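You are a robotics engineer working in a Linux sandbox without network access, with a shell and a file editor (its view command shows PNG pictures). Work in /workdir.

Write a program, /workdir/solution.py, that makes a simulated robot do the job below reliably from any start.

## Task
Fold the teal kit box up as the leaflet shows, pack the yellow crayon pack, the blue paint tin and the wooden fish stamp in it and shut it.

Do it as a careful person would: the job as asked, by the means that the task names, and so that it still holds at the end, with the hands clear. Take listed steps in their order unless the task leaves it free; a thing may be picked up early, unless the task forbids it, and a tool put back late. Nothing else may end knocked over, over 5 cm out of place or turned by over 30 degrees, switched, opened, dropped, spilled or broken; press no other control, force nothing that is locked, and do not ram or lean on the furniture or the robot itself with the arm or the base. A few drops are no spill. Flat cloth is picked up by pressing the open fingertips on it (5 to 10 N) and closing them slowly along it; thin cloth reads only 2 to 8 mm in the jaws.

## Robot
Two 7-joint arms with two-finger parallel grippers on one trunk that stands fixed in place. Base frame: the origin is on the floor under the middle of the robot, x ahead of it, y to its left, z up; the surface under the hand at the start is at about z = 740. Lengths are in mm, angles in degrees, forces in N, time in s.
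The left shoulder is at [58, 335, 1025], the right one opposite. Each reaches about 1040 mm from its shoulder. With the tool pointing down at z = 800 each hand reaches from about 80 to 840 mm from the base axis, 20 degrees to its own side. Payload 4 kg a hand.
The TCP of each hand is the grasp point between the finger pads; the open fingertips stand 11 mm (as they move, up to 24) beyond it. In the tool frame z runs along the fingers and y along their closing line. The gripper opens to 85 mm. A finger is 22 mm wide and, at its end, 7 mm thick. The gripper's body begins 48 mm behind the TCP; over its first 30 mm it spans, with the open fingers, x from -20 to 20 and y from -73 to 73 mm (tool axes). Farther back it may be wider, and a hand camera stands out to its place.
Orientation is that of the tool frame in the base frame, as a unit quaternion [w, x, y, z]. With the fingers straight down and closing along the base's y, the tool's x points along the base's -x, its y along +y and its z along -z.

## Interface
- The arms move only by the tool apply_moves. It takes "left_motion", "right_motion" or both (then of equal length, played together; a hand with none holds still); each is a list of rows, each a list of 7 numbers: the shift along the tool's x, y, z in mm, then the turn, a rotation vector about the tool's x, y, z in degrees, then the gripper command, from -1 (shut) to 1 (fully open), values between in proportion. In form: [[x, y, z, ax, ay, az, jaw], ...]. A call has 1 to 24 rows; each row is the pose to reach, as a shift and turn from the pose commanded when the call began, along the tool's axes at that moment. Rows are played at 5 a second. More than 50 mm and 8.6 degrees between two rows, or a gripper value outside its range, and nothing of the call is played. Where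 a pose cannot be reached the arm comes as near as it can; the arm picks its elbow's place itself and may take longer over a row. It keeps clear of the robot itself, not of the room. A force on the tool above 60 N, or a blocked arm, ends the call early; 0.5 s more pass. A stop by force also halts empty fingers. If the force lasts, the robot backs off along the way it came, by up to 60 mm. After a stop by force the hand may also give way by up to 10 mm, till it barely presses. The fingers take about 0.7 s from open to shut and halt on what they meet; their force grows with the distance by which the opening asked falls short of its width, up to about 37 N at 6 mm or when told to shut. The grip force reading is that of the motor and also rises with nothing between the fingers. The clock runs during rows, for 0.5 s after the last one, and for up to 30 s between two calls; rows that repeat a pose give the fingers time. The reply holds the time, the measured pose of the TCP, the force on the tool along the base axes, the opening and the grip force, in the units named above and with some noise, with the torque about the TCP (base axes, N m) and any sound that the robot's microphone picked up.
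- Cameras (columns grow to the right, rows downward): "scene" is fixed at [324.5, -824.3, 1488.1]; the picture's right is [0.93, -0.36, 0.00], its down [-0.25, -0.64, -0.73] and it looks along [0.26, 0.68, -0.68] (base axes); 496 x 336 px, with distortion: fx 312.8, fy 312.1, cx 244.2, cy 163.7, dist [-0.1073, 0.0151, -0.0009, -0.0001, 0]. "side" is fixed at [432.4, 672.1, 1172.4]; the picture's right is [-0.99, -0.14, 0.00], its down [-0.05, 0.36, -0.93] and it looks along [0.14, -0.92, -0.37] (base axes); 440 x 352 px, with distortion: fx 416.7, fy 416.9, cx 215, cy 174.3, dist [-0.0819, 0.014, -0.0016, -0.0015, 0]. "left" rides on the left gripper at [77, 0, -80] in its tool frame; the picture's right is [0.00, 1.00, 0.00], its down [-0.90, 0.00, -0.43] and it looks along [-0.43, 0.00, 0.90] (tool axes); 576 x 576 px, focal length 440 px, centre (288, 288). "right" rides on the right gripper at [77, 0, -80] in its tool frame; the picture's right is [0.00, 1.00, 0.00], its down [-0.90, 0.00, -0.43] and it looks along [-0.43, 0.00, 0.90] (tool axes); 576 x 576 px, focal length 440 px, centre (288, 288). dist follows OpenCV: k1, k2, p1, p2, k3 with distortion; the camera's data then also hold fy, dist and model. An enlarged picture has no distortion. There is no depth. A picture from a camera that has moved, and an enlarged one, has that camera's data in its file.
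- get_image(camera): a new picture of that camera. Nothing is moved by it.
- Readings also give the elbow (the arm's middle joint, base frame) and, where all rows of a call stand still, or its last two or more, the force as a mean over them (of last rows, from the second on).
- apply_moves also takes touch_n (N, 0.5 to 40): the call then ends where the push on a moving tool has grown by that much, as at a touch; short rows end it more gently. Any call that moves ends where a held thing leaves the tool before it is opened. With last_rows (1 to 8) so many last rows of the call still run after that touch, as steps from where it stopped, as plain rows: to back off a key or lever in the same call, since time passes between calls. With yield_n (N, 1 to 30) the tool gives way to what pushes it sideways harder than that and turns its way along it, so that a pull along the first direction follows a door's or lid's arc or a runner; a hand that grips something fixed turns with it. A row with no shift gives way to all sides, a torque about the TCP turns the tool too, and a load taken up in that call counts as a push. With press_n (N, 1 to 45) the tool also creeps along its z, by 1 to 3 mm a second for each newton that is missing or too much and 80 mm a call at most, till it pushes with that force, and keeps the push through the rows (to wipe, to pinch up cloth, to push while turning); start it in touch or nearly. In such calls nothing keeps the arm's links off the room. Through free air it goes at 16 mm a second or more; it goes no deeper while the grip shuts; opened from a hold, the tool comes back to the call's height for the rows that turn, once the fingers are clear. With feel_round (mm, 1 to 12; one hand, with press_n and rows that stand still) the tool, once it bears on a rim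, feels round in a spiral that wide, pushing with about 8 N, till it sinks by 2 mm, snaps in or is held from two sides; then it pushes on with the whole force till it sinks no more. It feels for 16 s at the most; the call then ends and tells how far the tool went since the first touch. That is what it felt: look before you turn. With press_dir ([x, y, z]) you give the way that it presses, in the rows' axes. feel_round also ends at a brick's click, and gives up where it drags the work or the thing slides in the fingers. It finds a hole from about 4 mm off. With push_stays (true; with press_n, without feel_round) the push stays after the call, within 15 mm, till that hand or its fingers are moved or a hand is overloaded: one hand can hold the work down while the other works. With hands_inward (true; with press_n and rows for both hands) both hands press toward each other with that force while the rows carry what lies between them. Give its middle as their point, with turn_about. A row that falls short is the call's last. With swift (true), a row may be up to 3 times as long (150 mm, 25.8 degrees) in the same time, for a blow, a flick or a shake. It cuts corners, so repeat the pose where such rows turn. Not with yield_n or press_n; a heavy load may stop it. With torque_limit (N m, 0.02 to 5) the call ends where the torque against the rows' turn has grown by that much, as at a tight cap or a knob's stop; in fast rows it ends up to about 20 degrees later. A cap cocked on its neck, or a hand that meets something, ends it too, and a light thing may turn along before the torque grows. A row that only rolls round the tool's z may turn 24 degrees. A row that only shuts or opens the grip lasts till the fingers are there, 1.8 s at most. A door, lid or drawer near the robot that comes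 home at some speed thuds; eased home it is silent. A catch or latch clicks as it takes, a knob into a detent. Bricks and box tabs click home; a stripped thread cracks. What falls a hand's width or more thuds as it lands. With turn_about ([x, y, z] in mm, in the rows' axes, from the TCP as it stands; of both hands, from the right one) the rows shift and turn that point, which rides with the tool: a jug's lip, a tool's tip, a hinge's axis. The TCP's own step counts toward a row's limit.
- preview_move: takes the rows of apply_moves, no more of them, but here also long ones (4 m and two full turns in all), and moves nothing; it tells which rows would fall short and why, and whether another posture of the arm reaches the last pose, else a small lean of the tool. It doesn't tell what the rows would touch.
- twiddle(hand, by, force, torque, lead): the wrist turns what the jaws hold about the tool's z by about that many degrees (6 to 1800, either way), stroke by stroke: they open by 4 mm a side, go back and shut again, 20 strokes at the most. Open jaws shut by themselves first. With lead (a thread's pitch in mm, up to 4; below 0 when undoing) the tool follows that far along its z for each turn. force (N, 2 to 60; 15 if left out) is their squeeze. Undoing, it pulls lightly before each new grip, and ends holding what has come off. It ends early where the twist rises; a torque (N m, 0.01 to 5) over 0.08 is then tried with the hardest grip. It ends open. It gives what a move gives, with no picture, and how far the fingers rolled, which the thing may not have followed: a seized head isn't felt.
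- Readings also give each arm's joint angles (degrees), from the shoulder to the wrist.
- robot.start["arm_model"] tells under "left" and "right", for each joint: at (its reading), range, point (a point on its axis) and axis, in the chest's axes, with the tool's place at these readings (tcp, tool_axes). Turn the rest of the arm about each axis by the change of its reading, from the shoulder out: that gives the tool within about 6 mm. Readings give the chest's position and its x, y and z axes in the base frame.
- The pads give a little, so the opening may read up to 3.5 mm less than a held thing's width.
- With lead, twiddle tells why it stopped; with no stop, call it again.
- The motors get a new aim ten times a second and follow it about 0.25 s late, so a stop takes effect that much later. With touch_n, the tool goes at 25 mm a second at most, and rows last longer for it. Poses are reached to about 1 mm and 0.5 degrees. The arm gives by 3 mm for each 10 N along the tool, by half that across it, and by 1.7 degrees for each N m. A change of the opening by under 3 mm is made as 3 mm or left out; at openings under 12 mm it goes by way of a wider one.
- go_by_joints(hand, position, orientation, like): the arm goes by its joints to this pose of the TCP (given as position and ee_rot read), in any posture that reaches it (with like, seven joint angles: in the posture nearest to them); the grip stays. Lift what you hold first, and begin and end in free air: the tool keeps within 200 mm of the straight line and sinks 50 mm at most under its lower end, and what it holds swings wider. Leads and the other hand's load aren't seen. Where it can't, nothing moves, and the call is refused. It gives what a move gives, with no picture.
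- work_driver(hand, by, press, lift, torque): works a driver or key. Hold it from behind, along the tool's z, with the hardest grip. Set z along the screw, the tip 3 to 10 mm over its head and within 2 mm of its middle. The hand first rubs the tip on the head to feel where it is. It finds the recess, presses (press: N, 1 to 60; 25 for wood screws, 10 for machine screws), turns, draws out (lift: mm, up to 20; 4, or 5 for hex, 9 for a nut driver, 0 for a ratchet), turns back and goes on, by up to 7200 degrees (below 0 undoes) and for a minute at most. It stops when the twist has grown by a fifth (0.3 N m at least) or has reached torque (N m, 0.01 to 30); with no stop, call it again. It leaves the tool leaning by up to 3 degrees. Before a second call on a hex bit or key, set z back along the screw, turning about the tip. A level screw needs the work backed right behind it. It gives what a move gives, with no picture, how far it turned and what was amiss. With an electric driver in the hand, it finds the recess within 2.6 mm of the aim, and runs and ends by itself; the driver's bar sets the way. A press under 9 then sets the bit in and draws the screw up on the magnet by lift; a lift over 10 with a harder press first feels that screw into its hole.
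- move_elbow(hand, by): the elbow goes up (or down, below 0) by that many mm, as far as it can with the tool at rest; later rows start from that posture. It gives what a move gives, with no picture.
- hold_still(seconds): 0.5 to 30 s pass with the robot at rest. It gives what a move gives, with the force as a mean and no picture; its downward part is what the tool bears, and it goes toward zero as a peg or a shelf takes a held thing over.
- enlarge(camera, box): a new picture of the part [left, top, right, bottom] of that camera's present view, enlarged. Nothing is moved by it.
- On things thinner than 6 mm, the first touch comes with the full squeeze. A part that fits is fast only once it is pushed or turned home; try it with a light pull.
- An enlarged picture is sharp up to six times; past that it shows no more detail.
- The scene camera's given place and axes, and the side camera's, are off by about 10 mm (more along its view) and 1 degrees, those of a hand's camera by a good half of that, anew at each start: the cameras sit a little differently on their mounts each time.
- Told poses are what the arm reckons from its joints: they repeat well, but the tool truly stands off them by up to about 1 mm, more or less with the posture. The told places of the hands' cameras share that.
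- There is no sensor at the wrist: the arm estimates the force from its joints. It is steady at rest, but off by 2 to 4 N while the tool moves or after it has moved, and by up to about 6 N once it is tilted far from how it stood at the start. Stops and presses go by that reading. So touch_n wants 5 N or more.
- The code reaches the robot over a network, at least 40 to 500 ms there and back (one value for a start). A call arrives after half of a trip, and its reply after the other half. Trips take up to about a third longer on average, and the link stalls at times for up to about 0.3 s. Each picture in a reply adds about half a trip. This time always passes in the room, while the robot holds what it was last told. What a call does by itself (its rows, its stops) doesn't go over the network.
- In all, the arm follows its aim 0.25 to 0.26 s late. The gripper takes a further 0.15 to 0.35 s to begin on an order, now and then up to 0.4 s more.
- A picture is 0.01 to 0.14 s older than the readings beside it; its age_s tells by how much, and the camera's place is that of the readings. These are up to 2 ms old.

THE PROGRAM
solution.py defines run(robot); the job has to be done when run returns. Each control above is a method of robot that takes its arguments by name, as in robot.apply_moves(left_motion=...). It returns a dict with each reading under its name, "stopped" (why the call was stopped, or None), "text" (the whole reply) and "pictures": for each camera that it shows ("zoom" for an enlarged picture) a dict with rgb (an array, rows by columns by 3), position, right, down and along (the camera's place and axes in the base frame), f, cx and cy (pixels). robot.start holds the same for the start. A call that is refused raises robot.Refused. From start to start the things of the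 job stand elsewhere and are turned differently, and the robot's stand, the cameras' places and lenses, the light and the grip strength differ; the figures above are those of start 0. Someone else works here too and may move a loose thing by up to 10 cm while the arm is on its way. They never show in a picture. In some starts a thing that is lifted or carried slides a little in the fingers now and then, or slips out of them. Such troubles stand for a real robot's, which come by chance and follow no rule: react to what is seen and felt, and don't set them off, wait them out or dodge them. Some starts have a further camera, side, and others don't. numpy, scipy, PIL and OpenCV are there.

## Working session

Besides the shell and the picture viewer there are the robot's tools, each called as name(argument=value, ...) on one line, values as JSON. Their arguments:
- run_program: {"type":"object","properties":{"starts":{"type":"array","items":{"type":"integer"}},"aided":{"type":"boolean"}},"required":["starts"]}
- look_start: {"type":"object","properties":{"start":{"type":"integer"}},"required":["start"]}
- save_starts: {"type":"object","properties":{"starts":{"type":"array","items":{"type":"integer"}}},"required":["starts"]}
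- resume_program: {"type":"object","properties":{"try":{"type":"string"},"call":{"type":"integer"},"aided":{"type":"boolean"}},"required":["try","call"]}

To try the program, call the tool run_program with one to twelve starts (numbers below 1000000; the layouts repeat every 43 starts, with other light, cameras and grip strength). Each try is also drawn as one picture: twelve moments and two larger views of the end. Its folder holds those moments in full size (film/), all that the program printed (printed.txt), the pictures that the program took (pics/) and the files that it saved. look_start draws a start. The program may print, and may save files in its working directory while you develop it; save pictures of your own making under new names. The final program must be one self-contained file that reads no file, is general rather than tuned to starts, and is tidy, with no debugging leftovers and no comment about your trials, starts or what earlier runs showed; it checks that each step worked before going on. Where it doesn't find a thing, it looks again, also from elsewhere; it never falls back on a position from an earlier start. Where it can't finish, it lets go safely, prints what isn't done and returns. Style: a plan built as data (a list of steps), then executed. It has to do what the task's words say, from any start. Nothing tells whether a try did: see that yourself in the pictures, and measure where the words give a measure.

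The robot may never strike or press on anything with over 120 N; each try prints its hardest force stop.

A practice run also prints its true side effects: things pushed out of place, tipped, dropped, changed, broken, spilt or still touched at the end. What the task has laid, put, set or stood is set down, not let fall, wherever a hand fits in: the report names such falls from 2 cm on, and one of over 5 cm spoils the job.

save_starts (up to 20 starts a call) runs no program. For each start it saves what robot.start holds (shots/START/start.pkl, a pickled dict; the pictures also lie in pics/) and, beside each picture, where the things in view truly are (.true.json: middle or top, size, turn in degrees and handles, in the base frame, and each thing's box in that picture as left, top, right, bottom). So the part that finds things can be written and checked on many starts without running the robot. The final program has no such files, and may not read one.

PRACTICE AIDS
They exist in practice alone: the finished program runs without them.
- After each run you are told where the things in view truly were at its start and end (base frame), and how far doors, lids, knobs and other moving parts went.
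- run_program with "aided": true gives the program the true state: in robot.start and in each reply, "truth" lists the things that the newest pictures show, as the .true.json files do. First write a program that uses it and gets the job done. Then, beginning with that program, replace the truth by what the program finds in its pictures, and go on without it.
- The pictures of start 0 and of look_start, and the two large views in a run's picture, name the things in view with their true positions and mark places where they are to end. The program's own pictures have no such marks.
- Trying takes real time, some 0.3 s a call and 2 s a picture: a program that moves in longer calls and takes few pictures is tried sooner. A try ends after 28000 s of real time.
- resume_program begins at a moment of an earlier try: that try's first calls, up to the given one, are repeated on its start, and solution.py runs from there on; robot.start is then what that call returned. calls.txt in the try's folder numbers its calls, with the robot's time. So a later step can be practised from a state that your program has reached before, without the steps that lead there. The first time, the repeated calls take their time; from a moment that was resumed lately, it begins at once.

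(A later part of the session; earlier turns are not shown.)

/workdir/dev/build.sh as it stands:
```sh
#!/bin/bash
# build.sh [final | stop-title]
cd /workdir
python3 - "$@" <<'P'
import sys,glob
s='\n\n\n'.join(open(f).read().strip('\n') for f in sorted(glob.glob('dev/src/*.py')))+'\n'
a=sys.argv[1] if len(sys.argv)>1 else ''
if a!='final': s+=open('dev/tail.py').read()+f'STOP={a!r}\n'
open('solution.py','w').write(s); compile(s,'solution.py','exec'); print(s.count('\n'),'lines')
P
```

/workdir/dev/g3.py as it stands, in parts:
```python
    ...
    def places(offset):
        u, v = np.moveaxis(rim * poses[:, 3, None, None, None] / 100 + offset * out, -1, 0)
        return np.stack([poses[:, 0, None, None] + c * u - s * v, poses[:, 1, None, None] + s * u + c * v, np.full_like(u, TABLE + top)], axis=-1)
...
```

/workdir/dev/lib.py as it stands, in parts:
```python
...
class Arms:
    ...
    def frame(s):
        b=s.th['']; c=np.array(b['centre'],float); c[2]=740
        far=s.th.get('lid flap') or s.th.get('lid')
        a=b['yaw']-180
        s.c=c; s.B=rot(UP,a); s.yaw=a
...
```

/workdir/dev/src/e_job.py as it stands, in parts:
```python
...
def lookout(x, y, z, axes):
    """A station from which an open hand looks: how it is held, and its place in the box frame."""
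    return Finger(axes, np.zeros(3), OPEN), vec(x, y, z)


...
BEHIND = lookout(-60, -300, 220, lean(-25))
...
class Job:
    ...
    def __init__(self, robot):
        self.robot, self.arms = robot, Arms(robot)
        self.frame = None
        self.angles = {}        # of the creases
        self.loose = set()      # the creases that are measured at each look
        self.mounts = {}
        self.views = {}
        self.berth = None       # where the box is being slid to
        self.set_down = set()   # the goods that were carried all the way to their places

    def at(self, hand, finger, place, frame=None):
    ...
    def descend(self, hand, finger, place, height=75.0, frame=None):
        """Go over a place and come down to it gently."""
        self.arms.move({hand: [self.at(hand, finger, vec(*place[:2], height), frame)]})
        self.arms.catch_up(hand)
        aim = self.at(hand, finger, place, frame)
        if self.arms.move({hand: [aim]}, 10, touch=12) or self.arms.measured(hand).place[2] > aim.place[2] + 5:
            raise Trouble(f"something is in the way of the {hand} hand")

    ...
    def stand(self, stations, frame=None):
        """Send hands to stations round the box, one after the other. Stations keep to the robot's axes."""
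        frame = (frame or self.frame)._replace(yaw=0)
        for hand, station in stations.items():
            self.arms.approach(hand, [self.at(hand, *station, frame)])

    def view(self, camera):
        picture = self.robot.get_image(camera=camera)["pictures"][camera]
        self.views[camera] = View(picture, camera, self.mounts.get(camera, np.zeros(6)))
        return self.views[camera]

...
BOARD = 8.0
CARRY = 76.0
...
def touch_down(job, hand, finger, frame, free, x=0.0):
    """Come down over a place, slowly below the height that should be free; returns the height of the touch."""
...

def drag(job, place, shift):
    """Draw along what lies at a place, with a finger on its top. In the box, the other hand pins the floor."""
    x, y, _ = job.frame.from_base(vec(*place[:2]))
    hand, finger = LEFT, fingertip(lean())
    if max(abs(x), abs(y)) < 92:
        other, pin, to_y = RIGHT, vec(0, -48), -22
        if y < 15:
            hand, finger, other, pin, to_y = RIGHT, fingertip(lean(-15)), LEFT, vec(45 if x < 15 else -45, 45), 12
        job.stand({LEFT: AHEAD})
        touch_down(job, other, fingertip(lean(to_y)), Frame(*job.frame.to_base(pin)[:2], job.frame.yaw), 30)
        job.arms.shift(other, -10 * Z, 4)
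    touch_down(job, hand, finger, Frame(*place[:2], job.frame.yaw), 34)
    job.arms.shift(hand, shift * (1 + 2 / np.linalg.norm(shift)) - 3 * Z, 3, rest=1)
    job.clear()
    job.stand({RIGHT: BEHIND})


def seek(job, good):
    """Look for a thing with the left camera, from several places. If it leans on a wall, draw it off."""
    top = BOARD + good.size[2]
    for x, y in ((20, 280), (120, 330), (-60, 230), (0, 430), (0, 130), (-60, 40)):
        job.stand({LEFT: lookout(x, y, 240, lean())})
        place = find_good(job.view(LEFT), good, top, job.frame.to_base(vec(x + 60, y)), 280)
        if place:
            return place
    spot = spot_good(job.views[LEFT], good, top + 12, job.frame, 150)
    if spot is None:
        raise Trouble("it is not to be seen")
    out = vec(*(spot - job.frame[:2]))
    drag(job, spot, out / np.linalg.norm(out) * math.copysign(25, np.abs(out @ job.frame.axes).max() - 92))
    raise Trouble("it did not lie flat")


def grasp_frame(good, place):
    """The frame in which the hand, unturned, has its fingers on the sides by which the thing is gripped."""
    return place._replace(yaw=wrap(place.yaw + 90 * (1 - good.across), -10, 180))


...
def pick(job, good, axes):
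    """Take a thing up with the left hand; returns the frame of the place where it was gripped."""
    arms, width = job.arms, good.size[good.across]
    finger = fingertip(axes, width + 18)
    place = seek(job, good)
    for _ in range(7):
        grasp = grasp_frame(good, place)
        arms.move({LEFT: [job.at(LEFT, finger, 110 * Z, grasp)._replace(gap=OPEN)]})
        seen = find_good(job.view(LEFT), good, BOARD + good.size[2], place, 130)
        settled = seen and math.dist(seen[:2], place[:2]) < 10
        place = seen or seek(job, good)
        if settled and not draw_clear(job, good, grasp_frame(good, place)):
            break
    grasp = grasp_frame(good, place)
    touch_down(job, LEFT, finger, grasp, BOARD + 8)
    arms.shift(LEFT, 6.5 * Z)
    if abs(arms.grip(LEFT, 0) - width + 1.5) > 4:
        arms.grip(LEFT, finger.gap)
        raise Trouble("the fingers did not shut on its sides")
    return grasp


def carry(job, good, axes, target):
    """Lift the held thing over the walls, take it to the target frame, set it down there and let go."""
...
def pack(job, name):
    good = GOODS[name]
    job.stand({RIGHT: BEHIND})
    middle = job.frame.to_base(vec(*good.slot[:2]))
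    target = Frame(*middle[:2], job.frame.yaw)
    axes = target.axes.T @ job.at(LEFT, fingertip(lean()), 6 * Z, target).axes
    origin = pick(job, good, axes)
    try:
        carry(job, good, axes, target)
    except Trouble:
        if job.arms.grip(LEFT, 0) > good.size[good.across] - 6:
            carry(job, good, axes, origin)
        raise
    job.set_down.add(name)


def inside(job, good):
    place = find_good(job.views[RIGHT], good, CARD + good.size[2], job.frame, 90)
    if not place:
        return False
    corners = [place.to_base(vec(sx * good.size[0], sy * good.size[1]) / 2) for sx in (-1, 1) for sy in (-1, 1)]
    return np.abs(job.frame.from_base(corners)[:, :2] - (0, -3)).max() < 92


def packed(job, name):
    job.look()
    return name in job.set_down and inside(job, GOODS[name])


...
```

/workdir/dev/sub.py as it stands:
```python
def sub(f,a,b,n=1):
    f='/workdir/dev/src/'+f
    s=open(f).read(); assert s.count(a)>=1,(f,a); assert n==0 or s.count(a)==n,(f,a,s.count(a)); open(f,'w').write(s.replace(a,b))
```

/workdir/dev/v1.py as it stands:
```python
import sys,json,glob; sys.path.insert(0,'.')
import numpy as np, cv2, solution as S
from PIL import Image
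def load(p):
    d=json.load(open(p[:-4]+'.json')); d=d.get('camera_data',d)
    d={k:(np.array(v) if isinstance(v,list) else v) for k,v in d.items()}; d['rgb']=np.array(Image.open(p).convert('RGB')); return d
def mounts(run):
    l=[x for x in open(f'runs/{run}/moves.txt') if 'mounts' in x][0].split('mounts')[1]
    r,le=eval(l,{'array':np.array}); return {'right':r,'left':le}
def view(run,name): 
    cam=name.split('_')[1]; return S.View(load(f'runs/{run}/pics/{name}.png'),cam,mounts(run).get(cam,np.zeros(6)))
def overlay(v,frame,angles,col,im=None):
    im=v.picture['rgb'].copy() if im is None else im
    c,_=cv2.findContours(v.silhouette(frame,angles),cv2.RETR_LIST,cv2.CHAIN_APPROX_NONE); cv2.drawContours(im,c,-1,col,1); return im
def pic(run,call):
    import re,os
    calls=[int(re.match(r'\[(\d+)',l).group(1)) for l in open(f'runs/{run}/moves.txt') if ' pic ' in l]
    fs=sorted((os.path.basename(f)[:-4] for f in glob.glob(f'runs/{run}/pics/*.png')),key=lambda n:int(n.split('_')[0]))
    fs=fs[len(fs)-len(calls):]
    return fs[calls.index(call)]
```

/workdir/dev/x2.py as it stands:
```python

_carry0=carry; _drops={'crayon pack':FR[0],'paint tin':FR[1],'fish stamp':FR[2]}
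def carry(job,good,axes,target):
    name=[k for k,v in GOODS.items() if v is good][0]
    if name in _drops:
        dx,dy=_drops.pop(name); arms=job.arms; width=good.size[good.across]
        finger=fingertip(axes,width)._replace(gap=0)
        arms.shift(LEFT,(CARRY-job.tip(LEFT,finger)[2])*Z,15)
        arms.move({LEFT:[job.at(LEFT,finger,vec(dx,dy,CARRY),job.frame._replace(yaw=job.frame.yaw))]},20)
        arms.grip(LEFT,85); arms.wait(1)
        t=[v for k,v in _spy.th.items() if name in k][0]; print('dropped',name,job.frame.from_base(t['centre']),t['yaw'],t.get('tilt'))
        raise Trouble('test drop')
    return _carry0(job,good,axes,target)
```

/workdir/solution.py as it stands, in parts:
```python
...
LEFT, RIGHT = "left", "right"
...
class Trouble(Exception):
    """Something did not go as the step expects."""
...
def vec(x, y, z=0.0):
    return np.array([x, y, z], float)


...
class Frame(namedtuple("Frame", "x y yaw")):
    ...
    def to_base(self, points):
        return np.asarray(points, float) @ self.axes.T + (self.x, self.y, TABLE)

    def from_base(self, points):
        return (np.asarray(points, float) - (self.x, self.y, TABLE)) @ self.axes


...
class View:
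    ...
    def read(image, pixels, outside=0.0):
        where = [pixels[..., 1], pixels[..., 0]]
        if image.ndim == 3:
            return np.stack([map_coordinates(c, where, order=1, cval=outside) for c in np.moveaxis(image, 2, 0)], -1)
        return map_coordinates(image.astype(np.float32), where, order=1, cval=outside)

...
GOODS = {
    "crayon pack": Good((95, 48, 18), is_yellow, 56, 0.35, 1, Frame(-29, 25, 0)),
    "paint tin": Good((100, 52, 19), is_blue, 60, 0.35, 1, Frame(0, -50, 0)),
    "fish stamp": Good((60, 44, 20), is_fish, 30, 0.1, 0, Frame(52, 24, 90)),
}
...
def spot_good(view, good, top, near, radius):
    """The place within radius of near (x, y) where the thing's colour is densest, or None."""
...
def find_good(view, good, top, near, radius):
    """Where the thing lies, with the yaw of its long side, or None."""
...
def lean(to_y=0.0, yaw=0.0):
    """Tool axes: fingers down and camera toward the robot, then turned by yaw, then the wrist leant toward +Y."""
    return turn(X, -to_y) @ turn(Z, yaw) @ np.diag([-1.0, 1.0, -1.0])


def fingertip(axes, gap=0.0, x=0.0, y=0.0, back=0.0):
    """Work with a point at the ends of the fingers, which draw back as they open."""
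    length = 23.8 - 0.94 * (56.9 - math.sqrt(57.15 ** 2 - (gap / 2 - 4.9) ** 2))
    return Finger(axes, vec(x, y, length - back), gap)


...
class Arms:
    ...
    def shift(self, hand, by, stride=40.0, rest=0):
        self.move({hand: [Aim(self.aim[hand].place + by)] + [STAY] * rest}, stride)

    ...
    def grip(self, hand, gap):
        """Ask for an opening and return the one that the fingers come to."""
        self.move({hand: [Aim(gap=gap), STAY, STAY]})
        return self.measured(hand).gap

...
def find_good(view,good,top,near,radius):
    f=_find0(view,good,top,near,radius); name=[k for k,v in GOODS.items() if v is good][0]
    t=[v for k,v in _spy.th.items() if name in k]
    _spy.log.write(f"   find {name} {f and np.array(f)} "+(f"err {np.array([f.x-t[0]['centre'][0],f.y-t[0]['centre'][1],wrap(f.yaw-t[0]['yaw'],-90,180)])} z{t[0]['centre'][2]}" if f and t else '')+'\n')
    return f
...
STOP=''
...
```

```bash
cd /workdir; cat > dev/pk.sh <<'E'
#!/bin/bash
grep -v 'pic \|stand:\|clear:[0-9]*>app\|None\|  fit \|touch_down:[0-9]*  [lr].* 7[4-7]\.[0-9]*\] ' runs/$1/moves.txt | grep -v 'shut:' | sed 's/ TEXT.*stopped in row/ STOP/; s/pack:[0-9]*>//; s/(l.*as much.*//; s/(r.*as much.*//; s/:[0-9]*>/>/g' | cut -c1-140
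E
chmod +x dev/pk.sh; dev/pk.sh 066_start12 | grep 'find\|drag\|==\|STOP' | head -120
```

```text
== pack the crayon pack #1
   find crayon pack [590.2 227.4  87.5] err [ 1.2  0.4 -0.5] z757.0
   find crayon pack [590.2 225.9  89. ] err [ 1.2 -1.1  1. ] z757.0
   find paint tin [505.3 228.3  88.1] err [ 1.3 -1.7  0.1] z757.0
[8] 599 pick>touch_down:978  l:[ 93.1 339.9   8.3] F[0.2 0.7 2.2] g67  box[-1.3  0.2] 0.4 STOP 8 
== pack the crayon pack #2
   find crayon pack [466.7 -66.2   4.5] err [ 0.7 -3.2  0.5] z752.0
   find crayon pack [466.  -64.2   3.5] err [-0.  -1.2 -0.5] z752.0
[32] 647 pick>draw_clear>drag>touch_down:977  r:[  1.  -47.6  30.4] F[ 1.7 -2.   1.7] g0  box[-1.3  0.1] 0.5
[33] 651 pick>draw_clear>drag>touch_down:978  r:[  1.2 -47.    4.2] F[ 1.8 -1.9  4.2] g0  box[-1.3  0.1] 0.5 STOP 16 
[34] 652 pick>draw_clear>drag:992  r:[  1.1 -46.9   3. ] F[-2.5 -4.2 22. ] g0  box[-0.3  0.1] 0.5
[36] 657 pick>draw_clear>drag>touch_down:977  l:[-30.2  48.4  34. ] F[1.3 1.  1.6] g0  box[-0.3  0.1] 0.5
[37] 660 pick>draw_clear>drag>touch_down:978  l:[-29.3  48.7  21. ] F[ 0.6 -0.1  1.3] g0  box[-0.3  0.1] 0.5 STOP 10 
[38] 662 pick>draw_clear>drag:994  l:[-23.6  29.9  20.8] F[-3.5  6.8  7.3] g0  box[-0.3  0.1] 0.5
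   find crayon pack [469.1 -71.2   4.7] err [ 0.1 -0.2  0.7] z752.0
[45] 678 pick>draw_clear>drag>touch_down:975  r:[  0.  -48.7  73.8] F[ 3.6 -0.1  2.1] g0  box[-0.3  0.1] 0.5
[46] 680 pick>draw_clear>drag>touch_down:977  r:[  0.2 -47.6  30.6] F[ 1.5 -1.   2.7] g0  box[-0.3  0.1] 0.5
[47] 684 pick>draw_clear>drag>touch_down:978  r:[ -0.2 -48.    4.2] F[ 3.3 -0.1  4.3] g0  box[-0.3  0.1] 0.5 STOP 16 
[48] 685 pick>draw_clear>drag:992  r:[  0.1 -47.9   2.9] F[-0.9 -2.8 22.4] g0  box[-0.3  0.1] 0.5
[50] 690 pick>draw_clear>drag>touch_down:977  l:[-27.3  41.1  34. ] F[ 0.2 -0.1  0.7] g0  box[0.7 0.2] 0.5
[51] 693 pick>draw_clear>drag>touch_down:978  l:[-26.9  41.4  20.9] F[0.8 0.1 1.6] g0  box[0.7 1.2] 1.5 STOP 10 
[52] 696 pick>draw_clear>drag:994  l:[-24.6  21.7  20.6] F[-2.1  5.5  6.3] g0  box[1.7 0.2] 1.5
   find crayon pack [470.7 -79.    4.2] err [-0.3 -1.   0.2] z752.0
[60] 714 pick>draw_clear>drag>touch_down:977  r:[ -1.2 -48.6  30.1] F[ 3.6 -1.   1.9] g0  box[1.7 0.2] 1.5
[61] 718 pick>draw_clear>drag>touch_down:978  r:[ -0.3 -49.2   4. ] F[ 1.9 -2.9  3.9] g0  box[1.7 0.2] 1.5 STOP 16 
[62] 719 pick>draw_clear>drag:992  r:[ -0.1 -49.1   2.9] F[-2.1 -5.3 21.3] g0  box[1.7 0.2] 1.5
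[64] 724 pick>draw_clear>drag>touch_down:977  l:[-25.1  33.   34.8] F[1.2 0.8 1.4] g0  box[1.7 0.2] 1.5
[65] 726 pick>draw_clear>drag>touch_down:978  l:[-25.1  33.7  20.6] F[0.8 0.9 2.4] g0  box[1.7 1.2] 1.5 STOP 10 
[66] 728 pick>draw_clear>drag:994  l:[-23.8  20.5  20.9] F[-1.8  5.8  5.1] g0  box[2.7 0.2] 1.5
   find crayon pack [473.2 -83.2   5.2] err [-0.8 -0.2  0.2] z752.0
[74] 746 pick>touch_down:978  l:[-21.6  28.8  11.8] F[ 0.5 -0.1  2.2] g66  box[2.7 0.2] 1.5 STOP 6 
   find crayon pack [454.5 -85.4   0.4] err [-12.5   1.6   1.4] z813.0
[82] 761 carry>carry>touch_down:978  l:[-17.3  24.3  15.3] F[ 0.1 -0.5  1.6] g48  box[2.7 0.2] 1.5 STOP 6 
   find crayon pack [478.6 -88.6 178.6] err [ 0.6  0.4 -0.4] z752.0
== pack the paint tin #1
   find paint tin [504.5 229.7  88.2] err [ 0.5 -0.3  0.2] z757.0
   find paint tin [505.3 228.4  88.8] err [ 1.3 -1.6  0.8] z757.0
   find fish stamp [422.2 231.7  88.1] err [ 1.2 -1.3  0.1] z758.0
[97] 797 pick>touch_down:978  l:[  9.  341.1   8.2] F[ 0.9 -0.2  2.9] g70  box[-0.8  0.3] 0.6 STOP 7 
== pack the paint tin #2
   find paint tin [503.9 -83.2   3.7] err [ 3.9 -5.2  0.7] z770.0
   find paint tin [506.7 -77.    2.3] err [ 6.7  1.  -0.7] z770.0
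[125] 854 pick>draw_clear>drag>touch_down:977  r:[ -1.1 -47.3  29.6] F[ 2.9 -2.3  2.6] g0  box[-0.9  0.6] 0.7
[126] 858 pick>draw_clear>drag>touch_down:978  r:[ -0.7 -48.8   4.1] F[ 5.1 -1.9  3.9] g0  box[-0.9  0.6] 0.7 STOP 16 
[127] 859 pick>draw_clear>drag:992  r:[ -0.4 -48.5   3. ] F[ 0.5 -6.7 23.3] g0  box[-0.9  0.6] 0.7
[129] 863 pick>draw_clear>drag>touch_down:977  l:[ 8.2 36.3 39.7] F[-1.1  1.4  9. ] g0  box[0.1 0.6] 0.7
[130] 865 pick>draw_clear>drag>touch_down:978  l:[ 8.2 36.5 39.8] F[ 1.2 -1.1  1.7] g0  box[0.1 0.6] 0.7 STOP 3 
[131] 867 pick>draw_clear>drag:994  l:[10.3 21.6 39.9] F[0.2 6.1 5.5] g0  box[0.1 0.6] 0.7
   find paint tin [509.5 -93.7   3.7] err [ 6.5 -1.7  0.7] z770.0
   find paint tin [508.7 -91.3   2. ] err [ 5.7  0.7 -1. ] z770.0
[141] 889 pick>touch_down:978  l:[10.8 21.6  3. ] F[1.6 0.5 1.1] g70  box[0.1 0.6] 0.7 STOP 10 
[149] 905 carry>carry>touch_down:978  l:[  0.7 -50.5   3.4] F[1.1 0.6 1.5] g52  box[0.1 0.6] 0.7 STOP 12 
   find paint tin [ 493.6 -163.9   -1.7] err [ 0.6  0.1 -0.7] z752.0
== pack the fish stamp #1
   find fish stamp [422.2 233.3  88.8] err [1.2 0.3 0.8] z758.0
   find fish stamp [420.8 232.   86.8] err [-0.2 -1.  -1.2] z758.0
[164] 936 pick>touch_down:978  l:[-75.4 345.9   7.9] F[1.4 0.4 2.6] g78  box[-0.7  0.5] 0.5 STOP 7 
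== pack the fish stamp #2
   find fish stamp [550.5 -62.4  84.8] err [-2.5  2.6 -0.2] z753.0
   find fish stamp [552.2 -65.   85.3] err [-0.8  0.   0.3] z753.0
   find crayon pack [479.6 -90.3  -1.5] err [ 0.6  0.7 -0.5] z752.0
[188] 988 pick>draw_clear>drag>touch_down:977  r:[  0.5 -47.1  30.3] F[ 2.4 -0.8  0.4] g0  box[-0.6  0.3] 0.5
[189] 990 pick>draw_clear>drag>touch_down:978  r:[  0.1 -47.5  23.2] F[ 3.1 -0.3  2.7] g0  box[-0.6  0.3] 0.5 STOP 6 
[190] 992 pick>draw_clear>drag:992  r:[  0.4 -47.2  22.9] F[-2.2 -3.4 23.3] g0  box[-0.6  0.3] 0.5
[192] 996 pick>draw_clear>drag>touch_down:977  l:[52.5 47.7 33.7] F[ 2.2 -0.8  0.8] g0  box[0.4 0.2] 0.5
[193] 999 pick>draw_clear>drag>touch_down:978  l:[52.9 47.4 22.7] F[0.6 0.1 1.8] g0  box[0.4 0.2] 0.5 STOP 9 
[194] 1002 pick>draw_clear>drag:994  l:[52.7 20.2 23. ] F[0.8 2.8 6.8] g0  box[ 0.4 -0.8] 0.5
   find fish stamp [553.1 -66.3  84.8] err [-0.9 -1.3 -0.2] z753.0
   find crayon pack [481.7 -91.   -0.6] err [ 1.7 -0.   0.4] z752.0
[202] 1021 pick>draw_clear>drag>touch_down:977  r:[ -0.1 -48.6  30.1] F[ 4.5 -0.8  1.3] g0  box[ 0.4 -0.8] 0.5
[203] 1023 pick>draw_clear>drag>touch_down:978  r:[ -0.5 -48.7  23.2] F[ 3.8 -1.4  3.3] g0  box[ 0.4 -0.8] 0.5 STOP 6 
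[204] 1024 pick>draw_clear>drag:992  r:[ -0.1 -48.5  22.9] F[-1.3 -4.3 23.6] g0  box[ 0.4 -0.8] 0.5
[206] 1029 pick>draw_clear>drag>touch_down:977  l:[53.7 45.9 34.3] F[3.  0.4 1.4] g0  box[0.4 0.2] 0.5
[207] 1031 pick>draw_clear>drag>touch_down:978  l:[53.8 46.5 22.8] F[1.9 0.3 1.8] g0  box[1.4 0.2] 0.5 STOP 9 
[208] 1034 pick>draw_clear>drag:994  l:[52.1 18.5 24.6] F[1.2 2.9 8.7] g0  box[1.4 0.2] 0.5
   find fish stamp [553.5 -64.8  85.4] err [-1.5  0.2  0.4] z753.0
   find crayon pack [482.1 -90.6 179.3] err [1.1 0.4 0.3] z752.0
[216] 1056 pick>draw_clear>drag>touch_down:977  r:[ -0.3 -47.8  29.7] F[ 2.9 -1.7  1.9] g0  box[1.4 0.2] 0.5
[217] 1058 pick>draw_clear>drag>touch_down:978  r:[  0.2 -48.8  23.1] F[ 3.2 -1.2  2.7] g0  box[1.4 0.2] 0.5 STOP 7 
[218] 1059 pick>draw_clear>drag:992  r:[  0.3 -48.7  22.8] F[-1.1 -3.9 22.9] g0  box[1.4 0.2] 0.5
[220] 1064 pick>draw_clear>drag>touch_down:977  l:[53.8 47.8 33.8] F[ 1.6 -1.1  1.1] g0  box[1.4 0.2] 1.5
[221] 1066 pick>draw_clear>drag>touch_down:978  l:[54.6 48.3 22.9] F[1.1 0.4 1.9] g0  box[1.4 0.2] 1.5 STOP 8 
[222] 1069 pick>draw_clear>drag:994  l:[53.2 21.1 24.2] F[2.3 5.2 6.7] g0  box[1.4 0.2] 1.5
   find fish stamp [554.6 -65.2  85.4] err [-0.4 -1.2 -0.6] z753.0
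   find crayon pack [482.8 -90.7  -1.3] err [ 0.8  0.3 -1.3] z752.0
[230] 1091 pick>draw_clear>drag>touch_down:977  r:[ -0.  -48.8  30.2] F[ 2.3 -0.4  2.3] g0  box[1.4 0.2] 1.5
[231] 1093 pick>draw_clear>drag>touch_down:978  r:[  0.8 -49.2  23.2] F[ 3.  -0.8  3.6] g0  box[1.4 0.2] 1.5 STOP 7 
[232] 1094 pick>draw_clear>drag:992  r:[  0.9 -49.1  22.9] F[-1.5 -3.6 23.7] g0  box[2.4 0.2] 1.5
[234] 1099 pick>draw_clear>drag>touch_down:977  l:[55.6 47.8 34. ] F[2.3 0.9 0.4] g0  box[2.4 0.2] 1.5
[235] 1101 pick>draw_clear>drag>touch_down:978  l:[55.8 47.4 22.9] F[ 1.7 -0.4  1.2] g0  box[2.4 0.2] 1.5 STOP 9 
[236] 1104 pick>draw_clear>drag:994  l:[52.9 20.2 23.9] F[0.5 3.1 7.4] g0  box[2.4 0.2] 1.5
   find fish stamp [554.6 -64.7  84.6] err [-1.4 -0.7 -1.4] z753.0
   find crayon pack [484.1 -90.4  -0.2] err [ 2.1 -0.4 -0.2] z752.0
[244] 1125 pick>draw_clear>drag>touch_down:977  r:[ -0.4 -48.3  30.3] F[3.6 1.7 1.4] g0  box[2.4 0.2] 1.5
[245] 1127 pick>draw_clear>drag>touch_down:978  r:[  0.2 -48.6  23.3] F[3.9 1.6 1.4] g0  box[2.4 0.2] 1.5 STOP 6 
[246] 1129 pick>draw_clear>drag:992  r:[  0.2 -48.5  23. ] F[-0.6 -1.3 21.7] g0  box[2.4 0.2] 1.5
[248] 1133 pick>draw_clear>drag>touch_down:977  l:[55.5 47.5 34.3] F[ 2.  -0.   1.8] g0  box[3.4 0.2] 1.5
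[249] 1136 pick>draw_clear>drag>touch_down:978  l:[55.3 47.6 22.9] F[1.1 0.5 2.1] g0  box[3.4 1.2] 1.5 STOP 9 
[250] 1138 pick>draw_clear>drag:994  l:[53.5 20.3 24.1] F[1.  2.7 8.1] g0  box[3.4 0.2] 1.5
   find fish stamp [555.5 -64.2  85.9] err [-0.5 -0.2 -0.1] z753.0
   find crayon pack [484.6 -90.3  -0.5] err [ 1.6 -0.3 -0.5] z752.0
[258] 1160 pick>draw_clear>drag>touch_down:977  r:[ -0.6 -47.8  29.4] F[2.9 0.5 2.7] g0  box[3.4 0.2] 1.5
[259] 1162 pick>draw_clear>drag>touch_down:978  r:[  0.1 -47.6  23.2] F[ 2.8 -0.3  3.5] g0  box[3.4 0.2] 1.5 STOP 6 
[260] 1164 pick>draw_clear>drag:992  r:[  0.3 -47.5  22.9] F[-1.6 -3.3 23.6] g0  box[3.4 0.2] 1.5
[262] 1168 pick>draw_clear>drag>touch_down:977  l:[56.4 49.2 33.8] F[ 2.1 -0.4  1.5] g0  box[3.4 0.2] 1.5
[263] 1170 pick>draw_clear>drag>touch_down:978  l:[56.9 49.1 22.8] F[ 1.5 -0.   1.5] g0  box[4.4 0.2] 1.5 STOP 9 
[264] 1173 pick>draw_clear>drag:994  l:[54.7 21.8 24.2] F[1.8 2.5 8.1] g0  box[4.4 0.2] 1.5
   find fish stamp [555.8 -63.8  85.8] err [-1.2 -0.8 -0.2] z753.0
   find crayon pack [485.  -90.6  -0. ] err [ 2.  -0.6 -0. ] z752.0
[272] 1196 pick>draw_clear>drag>touch_down:977  r:[  0.8 -47.9  30.6] F[ 1.9 -0.   3.6] g0  box[4.4 0.2] 1.5
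[273] 1198 pick>draw_clear>drag>touch_down:978  r:[  0.6 -47.7  23.1] F[0.9 0.4 4.8] g0  box[4.4 0.2] 1.5 STOP 6 
[274] 1200 pick>draw_clear>drag:992  r:[  0.7 -47.6  22.9] F[-3.6 -2.2 25.1] g0  box[4.4 0.2] 1.5
[275] 1202 pick>draw_clear>drag>touch_down:975  l:[56.4 48.7 76. ] F[1.2 0.7 0.1] g0  box[4.4 0.2] 1.5
[276] 1204 pick>draw_clear>drag>touch_down:977  l:[56.3 48.9 33.3] F[ 1.3 -1.4  1.8] g0  box[4.4 0.2] 1.5
[277] 1207 pick>draw_clear>drag>touch_down:978  l:[56.7 48.3 22.8] F[1.5 0.5 1.6] g0  box[4.4 1.2] 1.5 STOP 9 
[278] 1210 pick>draw_clear>drag:994  l:[53.7 21.9 23.6] F[2.2 4.1 6.3] g0  box[4.4 0.2] 1.5
[283] 1221 pick>touch_down:977  l:[56.5 48.5 56.4] F[1.9 0.2 2.4] g79  box[4.4 0.2] 1.5 STOP 4 
== pack the fish stamp #3
   find fish stamp [554.5 -61.   86.7] err [-2.5  3.   0.7] z753.0
   find fish stamp [556.4 -64.   86.4] err [-0.6  0.   0.4] z753.0
```

```bash
cd /workdir/dev; python3 - <<'E'
from sub import sub
sub('e_job.py','''        self.set_down = set()   # the goods that were carried all the way to their places
''','''        self.mislaid = False    # the thing in hand did not get to its place, and is to be taken up again
''')
sub('e_job.py','''def drag(job, place, shift):''','''def in_box(job, place):
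    return np.abs(job.frame.from_base(vec(*place[:2]))[:2]).max() < 92


def drag(job, place, shift):''')
sub('e_job.py','''    x, y, _ = job.frame.from_base(vec(*place[:2]))
    hand, finger = LEFT, fingertip(lean())
    if max(abs(x), abs(y)) < 92:
''','''    hand, finger = LEFT, fingertip(lean())
    if in_box(job, place):
        x, y, _ = job.frame.from_base(vec(*place[:2]))
''')
s=open('src/e_job.py').read()
a=s.index('def seek(job, good):'); b=s.index('def grasp_frame')
s=s[:a]+'''def seek(job, good):
    """Look for a thing with the left camera, from several places. If it leans on a wall, draw it off."""
    top = BOARD + good.size[2]
    for _ in range(3):
        for x, y in ((20, 280), (0, 130), (120, 330), (-60, 230), (0, 430), (-60, 40)):
            job.stand({LEFT: lookout(x, y, 240, lean())})
            place = find_good(job.view(LEFT), good, top, job.frame.to_base(vec(x + 60, y)), 280)
            if place:
                return place
        spot = spot_good(job.views[LEFT], good, top + 12, job.frame, 150)
        if spot is None:
            break
        out = vec(*(spot - job.frame[:2]))
        drag(job, spot, out / np.linalg.norm(out) * (-25 if in_box(job, spot) else 25))
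    raise Trouble("it is not to be seen")


'''+s[b:]
open('src/e_job.py','w').write(s)
sub('e_job.py','''    touch_down(job, LEFT, finger, grasp, BOARD + 8)
    arms.shift(LEFT, 6.5 * Z)
''','''    if in_box(job, place):
        top = touch_down(job, LEFT, fingertip(axes), grasp, 46)
        job.descend(LEFT, finger, (top - 10) * Z, CARRY, grasp)
    else:
        touch_down(job, LEFT, finger, grasp, BOARD + 8)
        arms.shift(LEFT, 6.5 * Z)
''')
sub('e_job.py','''    good = GOODS[name]
    job.stand({RIGHT: BEHIND})
''','''    good, job.mislaid = GOODS[name], False
    job.stand({RIGHT: BEHIND})
''')
sub('e_job.py','''    except Trouble:
        if job.arms.grip(LEFT, 0) > good.size[good.across] - 6:
            carry(job, good, axes, origin)
        raise
    job.set_down.add(name)
''','''    except Trouble:
        job.mislaid = True
        if job.arms.grip(LEFT, 0) > good.size[good.across] - 6:
            carry(job, good, axes, origin)
        raise
''')
sub('e_job.py','return name in job.set_down and inside(job, GOODS[name])','return inside(job, GOODS[name]) and not job.mislaid')
E
cd ..; dev/build.sh ""; echo "FR=[(-20,150),(0,30),(52,34)]" >> solution.py; cat dev/x2.py >> solution.py
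```

```text
1315 lines
```

resume_program(try="059_start12", call=253, aided=true)

```text
start 12: the program ran to its end; ended at 1349 s after 282 calls; force stops 0; side effects: kit fish was dropped, not set down; wooden fish stamp was let fall 6 cm into its place; picture: runs/067_start12/film.png
truly, at the start (base frame, mm): teal kit box middle [511.0, -103.0, 741.0], turned 177.0 degrees; yellow crayon pack middle [589.0, 227.0, 757.0], turned -92.0 degrees; teal kit box inside top [511.0, -104.0, 743.0], turned 177.0 degrees; blue paint tin middle [504.0, 230.0, 757.0], turned -92.0 degrees; wooden fish stamp middle [421.0, 233.0, 758.0], turned -92.0 degrees; teal kit box right back ear middle [387.0, -219.0, 741.0], turned to 0.0 degrees (shut 90.0, open 0.0); teal kit box right side middle [393.0, -97.0, 741.0], turned to 0.0 degrees (shut 90.0, open 0.0); teal kit box back wall middle [505.0, -226.0, 741.0], turned to -0.0 degrees (shut 90.0, open 0.0); goods board middle [504.0, 230.0, 744.0], turned -92.0 degrees; teal kit box right lid wing middle [391.0, -342.0, 741.0], turned to 0.0 degrees (shut 90.0, open 0.0); teal kit box lid middle [499.0, -344.0, 741.0], turned to 0.0 degrees (shut 90.0, open 0.0); teal kit box right front ear middle [398.0, 25.0, 741.0], turned to -0.0 degrees (shut 90.0, open 0.0); teal kit box left back ear middle [623.0, -230.0, 741.0], turned to 0.0 degrees (shut 90.0, open 0.0); teal kit box front wall middle [516.0, 21.0, 741.0], turned to -0.0 degrees (shut 90.0, open 0.0); teal kit box left side middle [629.0, -108.0, 741.0], turned to 0.0 degrees (shut 90.0, open 0.0); teal kit box inner wall middle [519.0, 80.0, 741.0], turned to -0.0 degrees (shut 90.0, open 0.0)
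truly, at the end (base frame, mm): teal kit box middle [501.0, -108.0, 741.0], turned -179.0 degrees; yellow crayon pack middle [483.0, -89.0, 752.0], turned 178.0 degrees; blue paint tin middle [497.0, -153.0, 752.0], turned 179.0 degrees; wooden fish stamp middle [553.0, -86.0, 753.0], turned -92.0 degrees; teal kit box wall top middle [500.0, -14.0, 795.0], turned to 80.1 degrees (shut 90.0, open 0.0); teal kit box lid middle [501.0, -115.0, 793.0], turned to 92.8 degrees (shut 90.0, open 0.0); goods board middle [504.0, 230.0, 744.0], turned -92.0 degrees; teal kit box lid flap middle [500.0, -23.0, 770.0], turned to 87.1 degrees (shut 90.0, open 0.0); teal kit box inner wall middle [500.0, -18.0, 770.0], turned to 99.0 degrees (shut 90.0, open 0.0); teal kit box front wall middle [500.0, -11.0, 768.0], turned to 89.6 degrees (shut 90.0, open 0.0); teal kit box left lid wing middle [587.0, -110.0, 773.0], turned to 92.5 degrees (shut 90.0, open 0.0); teal kit box right lid wing middle [414.0, -113.0, 773.0], turned to 89.3 degrees (shut 90.0, open 0.0); teal kit box left side middle [593.0, -107.0, 768.0], turned to 89.5 degrees (shut 90.0, open 0.0); teal kit box right side middle [410.0, -109.0, 768.0], turned to 90.0 degrees (shut 90.0, open 0.0); teal kit box back wall middle [503.0, -205.0, 768.0], turned to 87.8 degrees (shut 90.0, open 0.0); teal kit box right back ear middle [440.0, -201.0, 768.0], turned to 91.4 degrees (shut 90.0, open 0.0)
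truly, parts that move: teal kit box right back ear turns from 90 (shut) to 0 (open) degrees: 0 at the start, 0 to 92.7 on the way, 91.4 at the end; teal kit box right side turns from 90 (shut) to 0 (open) degrees: 0 at the start, 0 to 90.2 on the way, 90 at the end; teal kit box back wall turns from 90 (shut) to 0 (open) degrees: -0 at the start, -0 to 90.5 on the way, 87.8 at the end; teal kit box right lid wing turns from 90 (shut) to 0 (open) degrees: 0 at the start, 0 to 89.4 on the way, 89.3 at the end; teal kit box lid turns from 90 (shut) to 0 (open) degrees: 0 at the start, -2.4 to 92.8 on the way, 92.8 at the end; teal kit box right front ear turns from 90 (shut) to 0 (open) degrees: -0 at the start, -0 to 89.6 on the way, 89.6 at the end; teal kit box left back ear turns from 90 (shut) to 0 (open) degrees: 0 at the start, 0 to 92.1 on the way, 92 at the end; teal kit box front wall turns from 90 (shut) to 0 (open) degrees: -0 at the start, -0 to 89.6 on the way, 89.6 at the end
restored /workdir/runs/059_start12/job.pkl 10
dropped crayon pack [-20.3 149.    9. ] -176.0 0
pack the crayon pack: test drop
[53] t=687 pack the crayon pack x2 ok 
dropped paint tin [ 0.5 30.7 30. ] -179.0 0
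pack the paint tin: test drop
[112] t=822 pack the paint tin x2 ok 
dropped fish stamp [57.  31.6 22. ] -103.0 32
pack the fish stamp: test drop
pack the fish stamp: something is in the way of the left hand
[254] t=1181 pack the fish stamp x2 ok 
ALL DONE
```

```bash
cd /workdir; dev/pk.sh 067_start12 | sed -n '/pack the paint tin #2/,$p' | grep 'find\|drag:\|==\|STOP\|descend' | head -70
```

```text
== pack the paint tin #2
   find paint tin [499.7 -89.4   1.3] err [ 3.7 -6.4  0.3] z770.0
   find paint tin [502.7 -82.4  -0.1] err [ 6.7  0.6 -1.1] z770.0
[84] 764 pick>draw_clear>drag>touch_down:978  r:[  0.8 -48.3   4.1] F[3.5 0.9 4.3] g0  box[-1.1 -0.6] 0.4 STOP 17 
[85] 765 pick>draw_clear>drag:996  r:[  0.9 -48.    2.9] F[ 0.  -2.1 21.5] g0  box[-0.1  0.4] 0.4
[87] 771 pick>draw_clear>drag>touch_down:977  l:[ 7.8 31.2 39.6] F[0.1 1.2 1.5] g0  box[-0.1  0.4] 0.4 STOP 5 
[88] 772 pick>draw_clear>drag:998  l:[ 8.3 23.  39.8] F[1.5 5.5 5.9] g0  box[-0.1  0.4] 0.4
   find paint tin [503.  -91.8   0.1] err [ 6.  -0.8 -0.9] z770.0
[96] 791 pick>touch_down:978  l:[ 8.4 21.5 40. ] F[0.4 1.  2.3] g0  box[-0.1  0.4] 0.4 STOP 7 
[97] 792 pick>descend:574  l:[ 8.1 21.1 75.8] F[ 0.3 -0.2  0.6] g70  box[-0.1  0.4] 0.4
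[98] 795 pick>descend:577  l:[ 6.9 22.6 29.5] F[1.  0.3 2.1] g70  box[-0.1  0.4] 0.4
   find paint tin [ 486.4 -163.7    0.6] err [-2.6 -0.7  0.6] z820.0
[105] 809 carry>carry>touch_down:978  l:[  1.3 -50.5   8.1] F[0.6 0.7 1.7] g52  box[-0.1  0.4] 0.4 STOP 9 
   find paint tin [ 489.3 -163.2   -0.7] err [ 0.3 -0.2 -0.7] z752.0
== pack the fish stamp #1
   find fish stamp [428.4 232.6  89.5] err [ 7.4 -0.4  1.5] z758.0
   find fish stamp [421.  232.5  85.8] err [ 0.  -0.5 -2.2] z758.0
[120] 844 pick>touch_down:978  l:[-75.4 344.7   7.9] F[ 0.2 -0.1  3. ] g78  box[-0.9  0.4] 0.2 STOP 7 
   find fish stamp [554.2 -87.2  77.2] err [ 1.2 -5.2  0.2] z762.0
== pack the fish stamp #2
   find fish stamp [551.2 -81.6  79. ] err [-1.8  0.4  2. ] z762.0
   find fish stamp [554.  -82.8  79. ] err [ 1.  -0.8  2. ] z762.0
   find crayon pack [485.5 -88.9  -0.9] err [ 2.5 -0.9 -0.9] z752.0
   find paint tin [ 491.7 -141.5   -0.9] err [ 2.7 21.5 -0.9] z752.0
[151] 919 pick>draw_clear>drag>touch_down:978  r:[  0.3 -47.6  23.3] F[ 4.8 -1.9  4.2] g0  box[-1.1  0.6] 0.1 STOP 6 
[152] 921 pick>draw_clear>drag:996  r:[  0.4 -47.6  23. ] F[ 0.2 -4.7 24.8] g0  box[-1.1  0.6] 0.1
[155] 927 pick>draw_clear>drag>touch_down:978  l:[59.7 30.6 36.7] F[ 2.2 -0.1  2.2] g0  box[-0.1  0.6] 0.1 STOP 4 
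[156] 928 pick>draw_clear>drag:998  l:[58.1 17.7 37. ] F[3.2 4.7 5.2] g0  box[-0.1  0.6] 0.1
   find fish stamp [552.2 -87.1  82.6] err [ 1.2 -1.1  4.6] z762.0
   find crayon pack [483.4 -91.7 177.8] err [ 2.4 -0.7 -0.2] z752.0
   find paint tin [ 494.1 -142.7  176.6] err [ 4.1 20.3 -3.4] z752.0
[165] 960 pick>draw_clear>drag>touch_down:978  r:[  0.2 -47.5  23.4] F[ 5.1 -1.7  3. ] g0  box[-0.1  0.6] 0.1 STOP 7 
[166] 962 pick>draw_clear>drag:996  r:[  0.3 -47.5  23.1] F[ 0.9 -4.5 23.6] g0  box[-0.1  0.6] 0.1
[169] 968 pick>draw_clear>drag>touch_down:978  l:[57.6 26.1 36.7] F[0.7 0.4 2. ] g0  box[-0.1  0.6] 1.1 STOP 4 
[170] 969 pick>draw_clear>drag:998  l:[54.5 20.5 36.8] F[3.9 2.8 5.2] g0  box[-0.1  0.6] 1.1
   find fish stamp [543.7 -88.9  76.9] err [-3.3  0.1 -1.1] z762.0
   find crayon pack [505.5 -95.2 175.3] err [27.5 -1.2 -1.7] z752.0
   find paint tin [ 491.9 -144.     1. ] err [ 1.9 18.   1. ] z752.0
[179] 993 pick>draw_clear>drag>touch_down:978  r:[ -0.1 -47.7  23.2] F[ 4.  -0.6  2.5] g0  box[-0.1  0.6] 1.1 STOP 7 
[180] 994 pick>draw_clear>drag:996  r:[  0.1 -47.7  22.9] F[-0.8 -3.4 23.1] g0  box[-0.1  0.6] 1.1
[183] 1002 pick>draw_clear>drag>touch_down:978  l:[47.4 24.8 22.7] F[ 0.2 -0.7  1.7] g0  box[0.9 1.6] 1.1 STOP 9 
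[184] 1005 pick>draw_clear>drag:998  l:[58.2 -6.2 23.2] F[-1.7  4.4  6.8] g0  box[0.9 0.6] 1.1
   find fish stamp [551.6 -91.8  86.6] err [ 1.6 -0.8 -1.4] z753.0
   find crayon pack [482.4 -95.  177.8] err [ 3.4 -1.   0.8] z752.0
   find paint tin [ 491.4 -144.8   -0.4] err [-0.6 17.2 -0.4] z752.0
[193] 1036 pick>draw_clear>drag>touch_down:978  r:[ -0.2 -47.6  23.1] F[2.6 1.9 2.6] g0  box[0.9 0.6] 1.1 STOP 5 
[194] 1038 pick>draw_clear>drag:996  r:[  0.1 -47.5  22.8] F[-2.  -1.4 23.1] g0  box[1.9 0.6] 1.1
[197] 1045 pick>draw_clear>drag>touch_down:978  l:[55.9 21.9 22.7] F[0.9 0.  1.6] g0  box[1.9 0.6] 1.1 STOP 10 
[198] 1046 pick>draw_clear>drag:998  l:[55.1 16.  22.7] F[3.4 4.4 5.7] g0  box[1.9 0.6] 1.1
   find fish stamp [548.7 -91.7  86.2] err [-1.3 -0.7 -1.8] z753.0
   find crayon pack [510.  -96.8 177.6] err [30.  -2.8 -0.4] z752.0
[207] 1071 pick>draw_clear>drag>touch_down:978  r:[ -0.5 -46.2  23.3] F[3.1 0.4 2. ] g0  box[1.9 0.6] 1.1 STOP 6 
[208] 1072 pick>draw_clear>drag:996  r:[ -0.2 -46.1  23. ] F[-1.5 -2.6 22.4] g0  box[1.9 0.6] 1.1
[211] 1079 pick>draw_clear>drag>touch_down:978  l:[52.1 21.5 22.8] F[1.2 0.1 1.8] g0  box[2.9 0.6] 1.1 STOP 10 
[212] 1082 pick>draw_clear>drag:998  l:[57.7 -6.1 23.3] F[-0.   1.7  8.2] g0  box[2.9 0.6] 1.1
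   find fish stamp [549.8 -91.6  87. ] err [-1.2 -0.6 -1. ] z753.0
   find crayon pack [502.8 -95.8 177.8] err [22.8 -1.8 -0.2] z752.0
   find paint tin [ 503.7 -143.7   -0.2] err [ 9.7 18.3 -0.2] z752.0
[221] 1107 pick>draw_clear>drag>touch_down:978  r:[ -0.9 -47.3  23.2] F[ 1.4 -2.1  2.1] g0  box[2.9 0.6] 1.1 STOP 6 
[222] 1108 pick>draw_clear>drag:996  r:[ -0.6 -47.   22.9] F[-3.2 -4.9 22.7] g0  box[2.9 0.6] 1.1
[225] 1115 pick>draw_clear>drag>touch_down:978  l:[54.  22.1 22.7] F[ 1.2 -0.4  1.8] g0  box[3.9 0.6] 1.1 STOP 9 
[226] 1118 pick>draw_clear>drag:998  l:[54.7 47.  23.2] F[ 1.9 -5.4  6.8] g0  box[3.9 0.6] 1.1
   find fish stamp [550.8 -91.1  87.7] err [-1.2 -1.1 -0.3] z753.0
   find crayon pack [503.5 -95.4 178.2] err [22.5 -2.4  0.2] z752.0
[235] 1140 pick>draw_clear>drag>touch_down:978  r:[  0.6 -47.2  23.4] F[ 3.6 -0.4  3.4] g0  box[3.9 0.6] 1.1 STOP 6 
[236] 1142 pick>draw_clear>drag:996  r:[  0.7 -47.2  23.2] F[-0.8 -3.6 24.1] g0  box[3.9 1.6] 1.1
[239] 1149 pick>draw_clear>drag>touch_down:978  l:[54.7 23.2 22.9] F[1.2 0.1 2.3] g0  box[4.9 1.6] 1.1 STOP 9 
[240] 1152 pick>draw_clear>drag:998  l:[59.7 -6.2 24.1] F[-0.   3.1  7.7] g0  box[4.9 0.6] 1.1
[246] 1165 pick>touch_down:978  l:[54.2 22.6 22.9] F[1.6 0.  1.9] g0  box[4.9 0.6] 1.1 STOP 16 
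[247] 1167 pick>descend:574  l:[54.3 22.3 76.1] F[1.4 0.7 0.4] g79  box[4.9 0.6] 1.1
```

```bash
cd /workdir; cat dev/g3.py; dev/pk.sh 067_start12 | sed -n '/pack the crayon pack #2/,/pack the paint tin #1/p' | head -40; grep -h 'find .* z8[01]' runs/05[89]_start*/moves.txt | awk '{print}' | sed 's/.*find //; s/\[.*err//' | sort | head -50 | paste - - - 
```

```text
import sys; sys.path.insert(0,'dev')
from v1 import *
import re
from solution import *
def score_both(view, size, top, poses):
    c, s = np.cos(np.radians(poses[:, 2]))[:, None, None], np.sin(np.radians(poses[:, 2]))[:, None, None]
    out = np.array([(1, 0), (0, 1), (-1, 0), (0, -1)])[:, None, :]
    half = np.array(size[:2]) / 2
    rim = (out + np.linspace(-0.75, 0.75, 7)[None, :, None] * out[..., ::-1]) * half
    def places(offset):
        u, v = np.moveaxis(rim * poses[:, 3, None, None, None] / 100 + offset * out, -1, 0)
        return np.stack([poses[:, 0, None, None] + c * u - s * v, poses[:, 1, None, None] + s * u + c * v, np.full_like(u, TABLE + top)], axis=-1)
    a,b=places(-1.6),places(1.6)
    facing=((view.pose()[0]-a)*(b-a)).sum(axis=-1,keepdims=True)>0
    drop=facing*size[2]*Z
    col=lambda p:view.read(view.rgb,view.project(p))
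    inner=col(a)
    c1=np.log(4+np.linalg.norm(inner-col(b),axis=-1)); c2=np.log(4+np.linalg.norm(col(a-drop)-col(b-drop),axis=-1))
    uneven = np.linalg.norm(np.diff(inner, axis=2), axis=-1)
    return (W*c2+(1-W)*c1).mean(axis=(1,2)) - np.log(6 + uneven).mean(axis=(1, 2))
cases=[]
for r in sorted(glob.glob('runs/058_*')):
    r=r[5:]; L=open(f'runs/{r}/moves.txt').read().split('\n')
    for i,l in enumerate(L):
        if ' pic ' in l and L[i+1].startswith('   find') and 'err' in L[i+1]:
            m=re.match(r'   find (\w+ \w+) \[(.*?)\] err \[(.*?)\] z(.*)',L[i+1]); n=m.group(1); f=np.array(m.group(2).split(),float)-np.array(m.group(3).split(),float)
            kind='hand' if 'carry:' in l else 'seek' if 'seek' in l else 'close'
            g=GOODS[n]; cases.append((kind,n,view(r,pic(r,int(re.match(r'\[(\d+)',l).group(1)))),f,(CARRY-2 if kind=='hand' else BOARD)+g.size[2],float(m.group(4))-740+g.size[2]/2))

for W in (0,):
    res={}
    for kind,n,v,f,top,tt in cases:
        p=S.find_good(v,GOODS[n],top,f,45)
        res.setdefault((kind,n),[]).append(None if p is None else round(float(np.hypot(p.x-f[0],p.y-f[1]))))
    print(W)
    for k in sorted(res): print('  ',k,res[k])
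== pack the crayon pack #2
   find crayon pack [475.6  39.2   3.7] err [-0.4  3.2 -0.3] z749.0
[24] 631 pick:1062  l:[-20.9 152.6 115.6] F[1.2 0.7 0. ] g85  box[-1.4  0.1] 0.3
   find crayon pack [473.9  35.9   4.1] err [-2.1 -0.1  0.1] z749.0
[27] 637 pick>draw_clear>drag>touch_down:977  l:[-23.1 148.8  34.2] F[ 1.  -0.4  1.6] g0  box[-1.4  0.1] 0.3
[28] 640 pick>draw_clear>drag>touch_down:978  l:[-23.  148.8  17.8] F[0.2 0.3 0.8] g0  box[-1.4  0.1] 0.3 STOP 11 
[29] 642 pick>draw_clear>drag:998  l:[-23.4 161.   17.8] F[ 1.2 -3.7  5. ] g0  box[-1.4  0.1] 0.3
[32] 647 pick:1062  l:[-23.  148.4 115. ] F[-0.3  0.9  1.4] g85  box[-1.4  0.1] 0.3
   find crayon pack [474.   46.    3.6] err [-2.  -1.  -0.4] z749.0
[34] 650 pick:1062  l:[-23.  157.6 115.2] F[ 1.5 -1.5  1.4] g85  box[-1.4  0.1] 0.3
   find crayon pack [473.9  46.2   4.6] err [-2.1 -0.8  0.6] z749.0
[37] 657 pick>touch_down:977  l:[-21.2 159.4  16.1] F[1.5 0.5 1.8] g67  box[-1.4  0.1] 0.3
[38] 659 pick>touch_down:978  l:[-20.7 159.    9.3] F[-0.   0.6  2.2] g67  box[-1.4 -0.9] 0.3 STOP 7 
[39] 660 pick:1074  l:[-20.7 159.2  16.4] F[ 0.8 -0.3 -0.4] g67  box[-1.4 -0.9] 0.3
[40] 662 pick>grip:519  l:[-20.8 159.2  12.1] F[ 0.9 -0.3 -0.7] g48  box[-1.4 -0.9] 0.3
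[41] 664 carry>carry:1085  l:[-20.7 159.2  76. ] F[ 0.7  0.5 -0.4] g48  box[-1.4 -0.9] 0.3
[42] 666 carry>carry:1086  l:[-30.2  25.2  75. ] F[ 1.5  0.4 -0.1] g48  box[-1.4 -0.9] 0.3
   find crayon pack [452.1 -87.5  -0.4] err [-13.9   0.5   0.6] z812.0
[45] 673 carry>carry>touch_down:977  l:[-14.8  24.9  20.3] F[ 1.2 -0.4  0.8] g48  box[-1.4 -0.9] 0.3
[46] 675 carry>carry>touch_down:978  l:[-13.5  25.   15.5] F[1.8 0.9 2.4] g48  box[-1.4 -0.9] 0.3 STOP 6 
[47] 676 carry>carry>grip:519  l:[-13.5  25.   17.3] F[2.  0.2 1.9] g58  box[-1.4 -0.9] 0.3
[48] 678 carry>carry:1096  l:[-14.2  25.6  97.6] F[ 1.2  0.9 -1.3] g58  box[-1.4 -0.9] 0.3
   find crayon pack [483.1 -88.6  -0.5] err [ 0.1 -0.6  0.5] z752.0
== pack the paint tin #1
```

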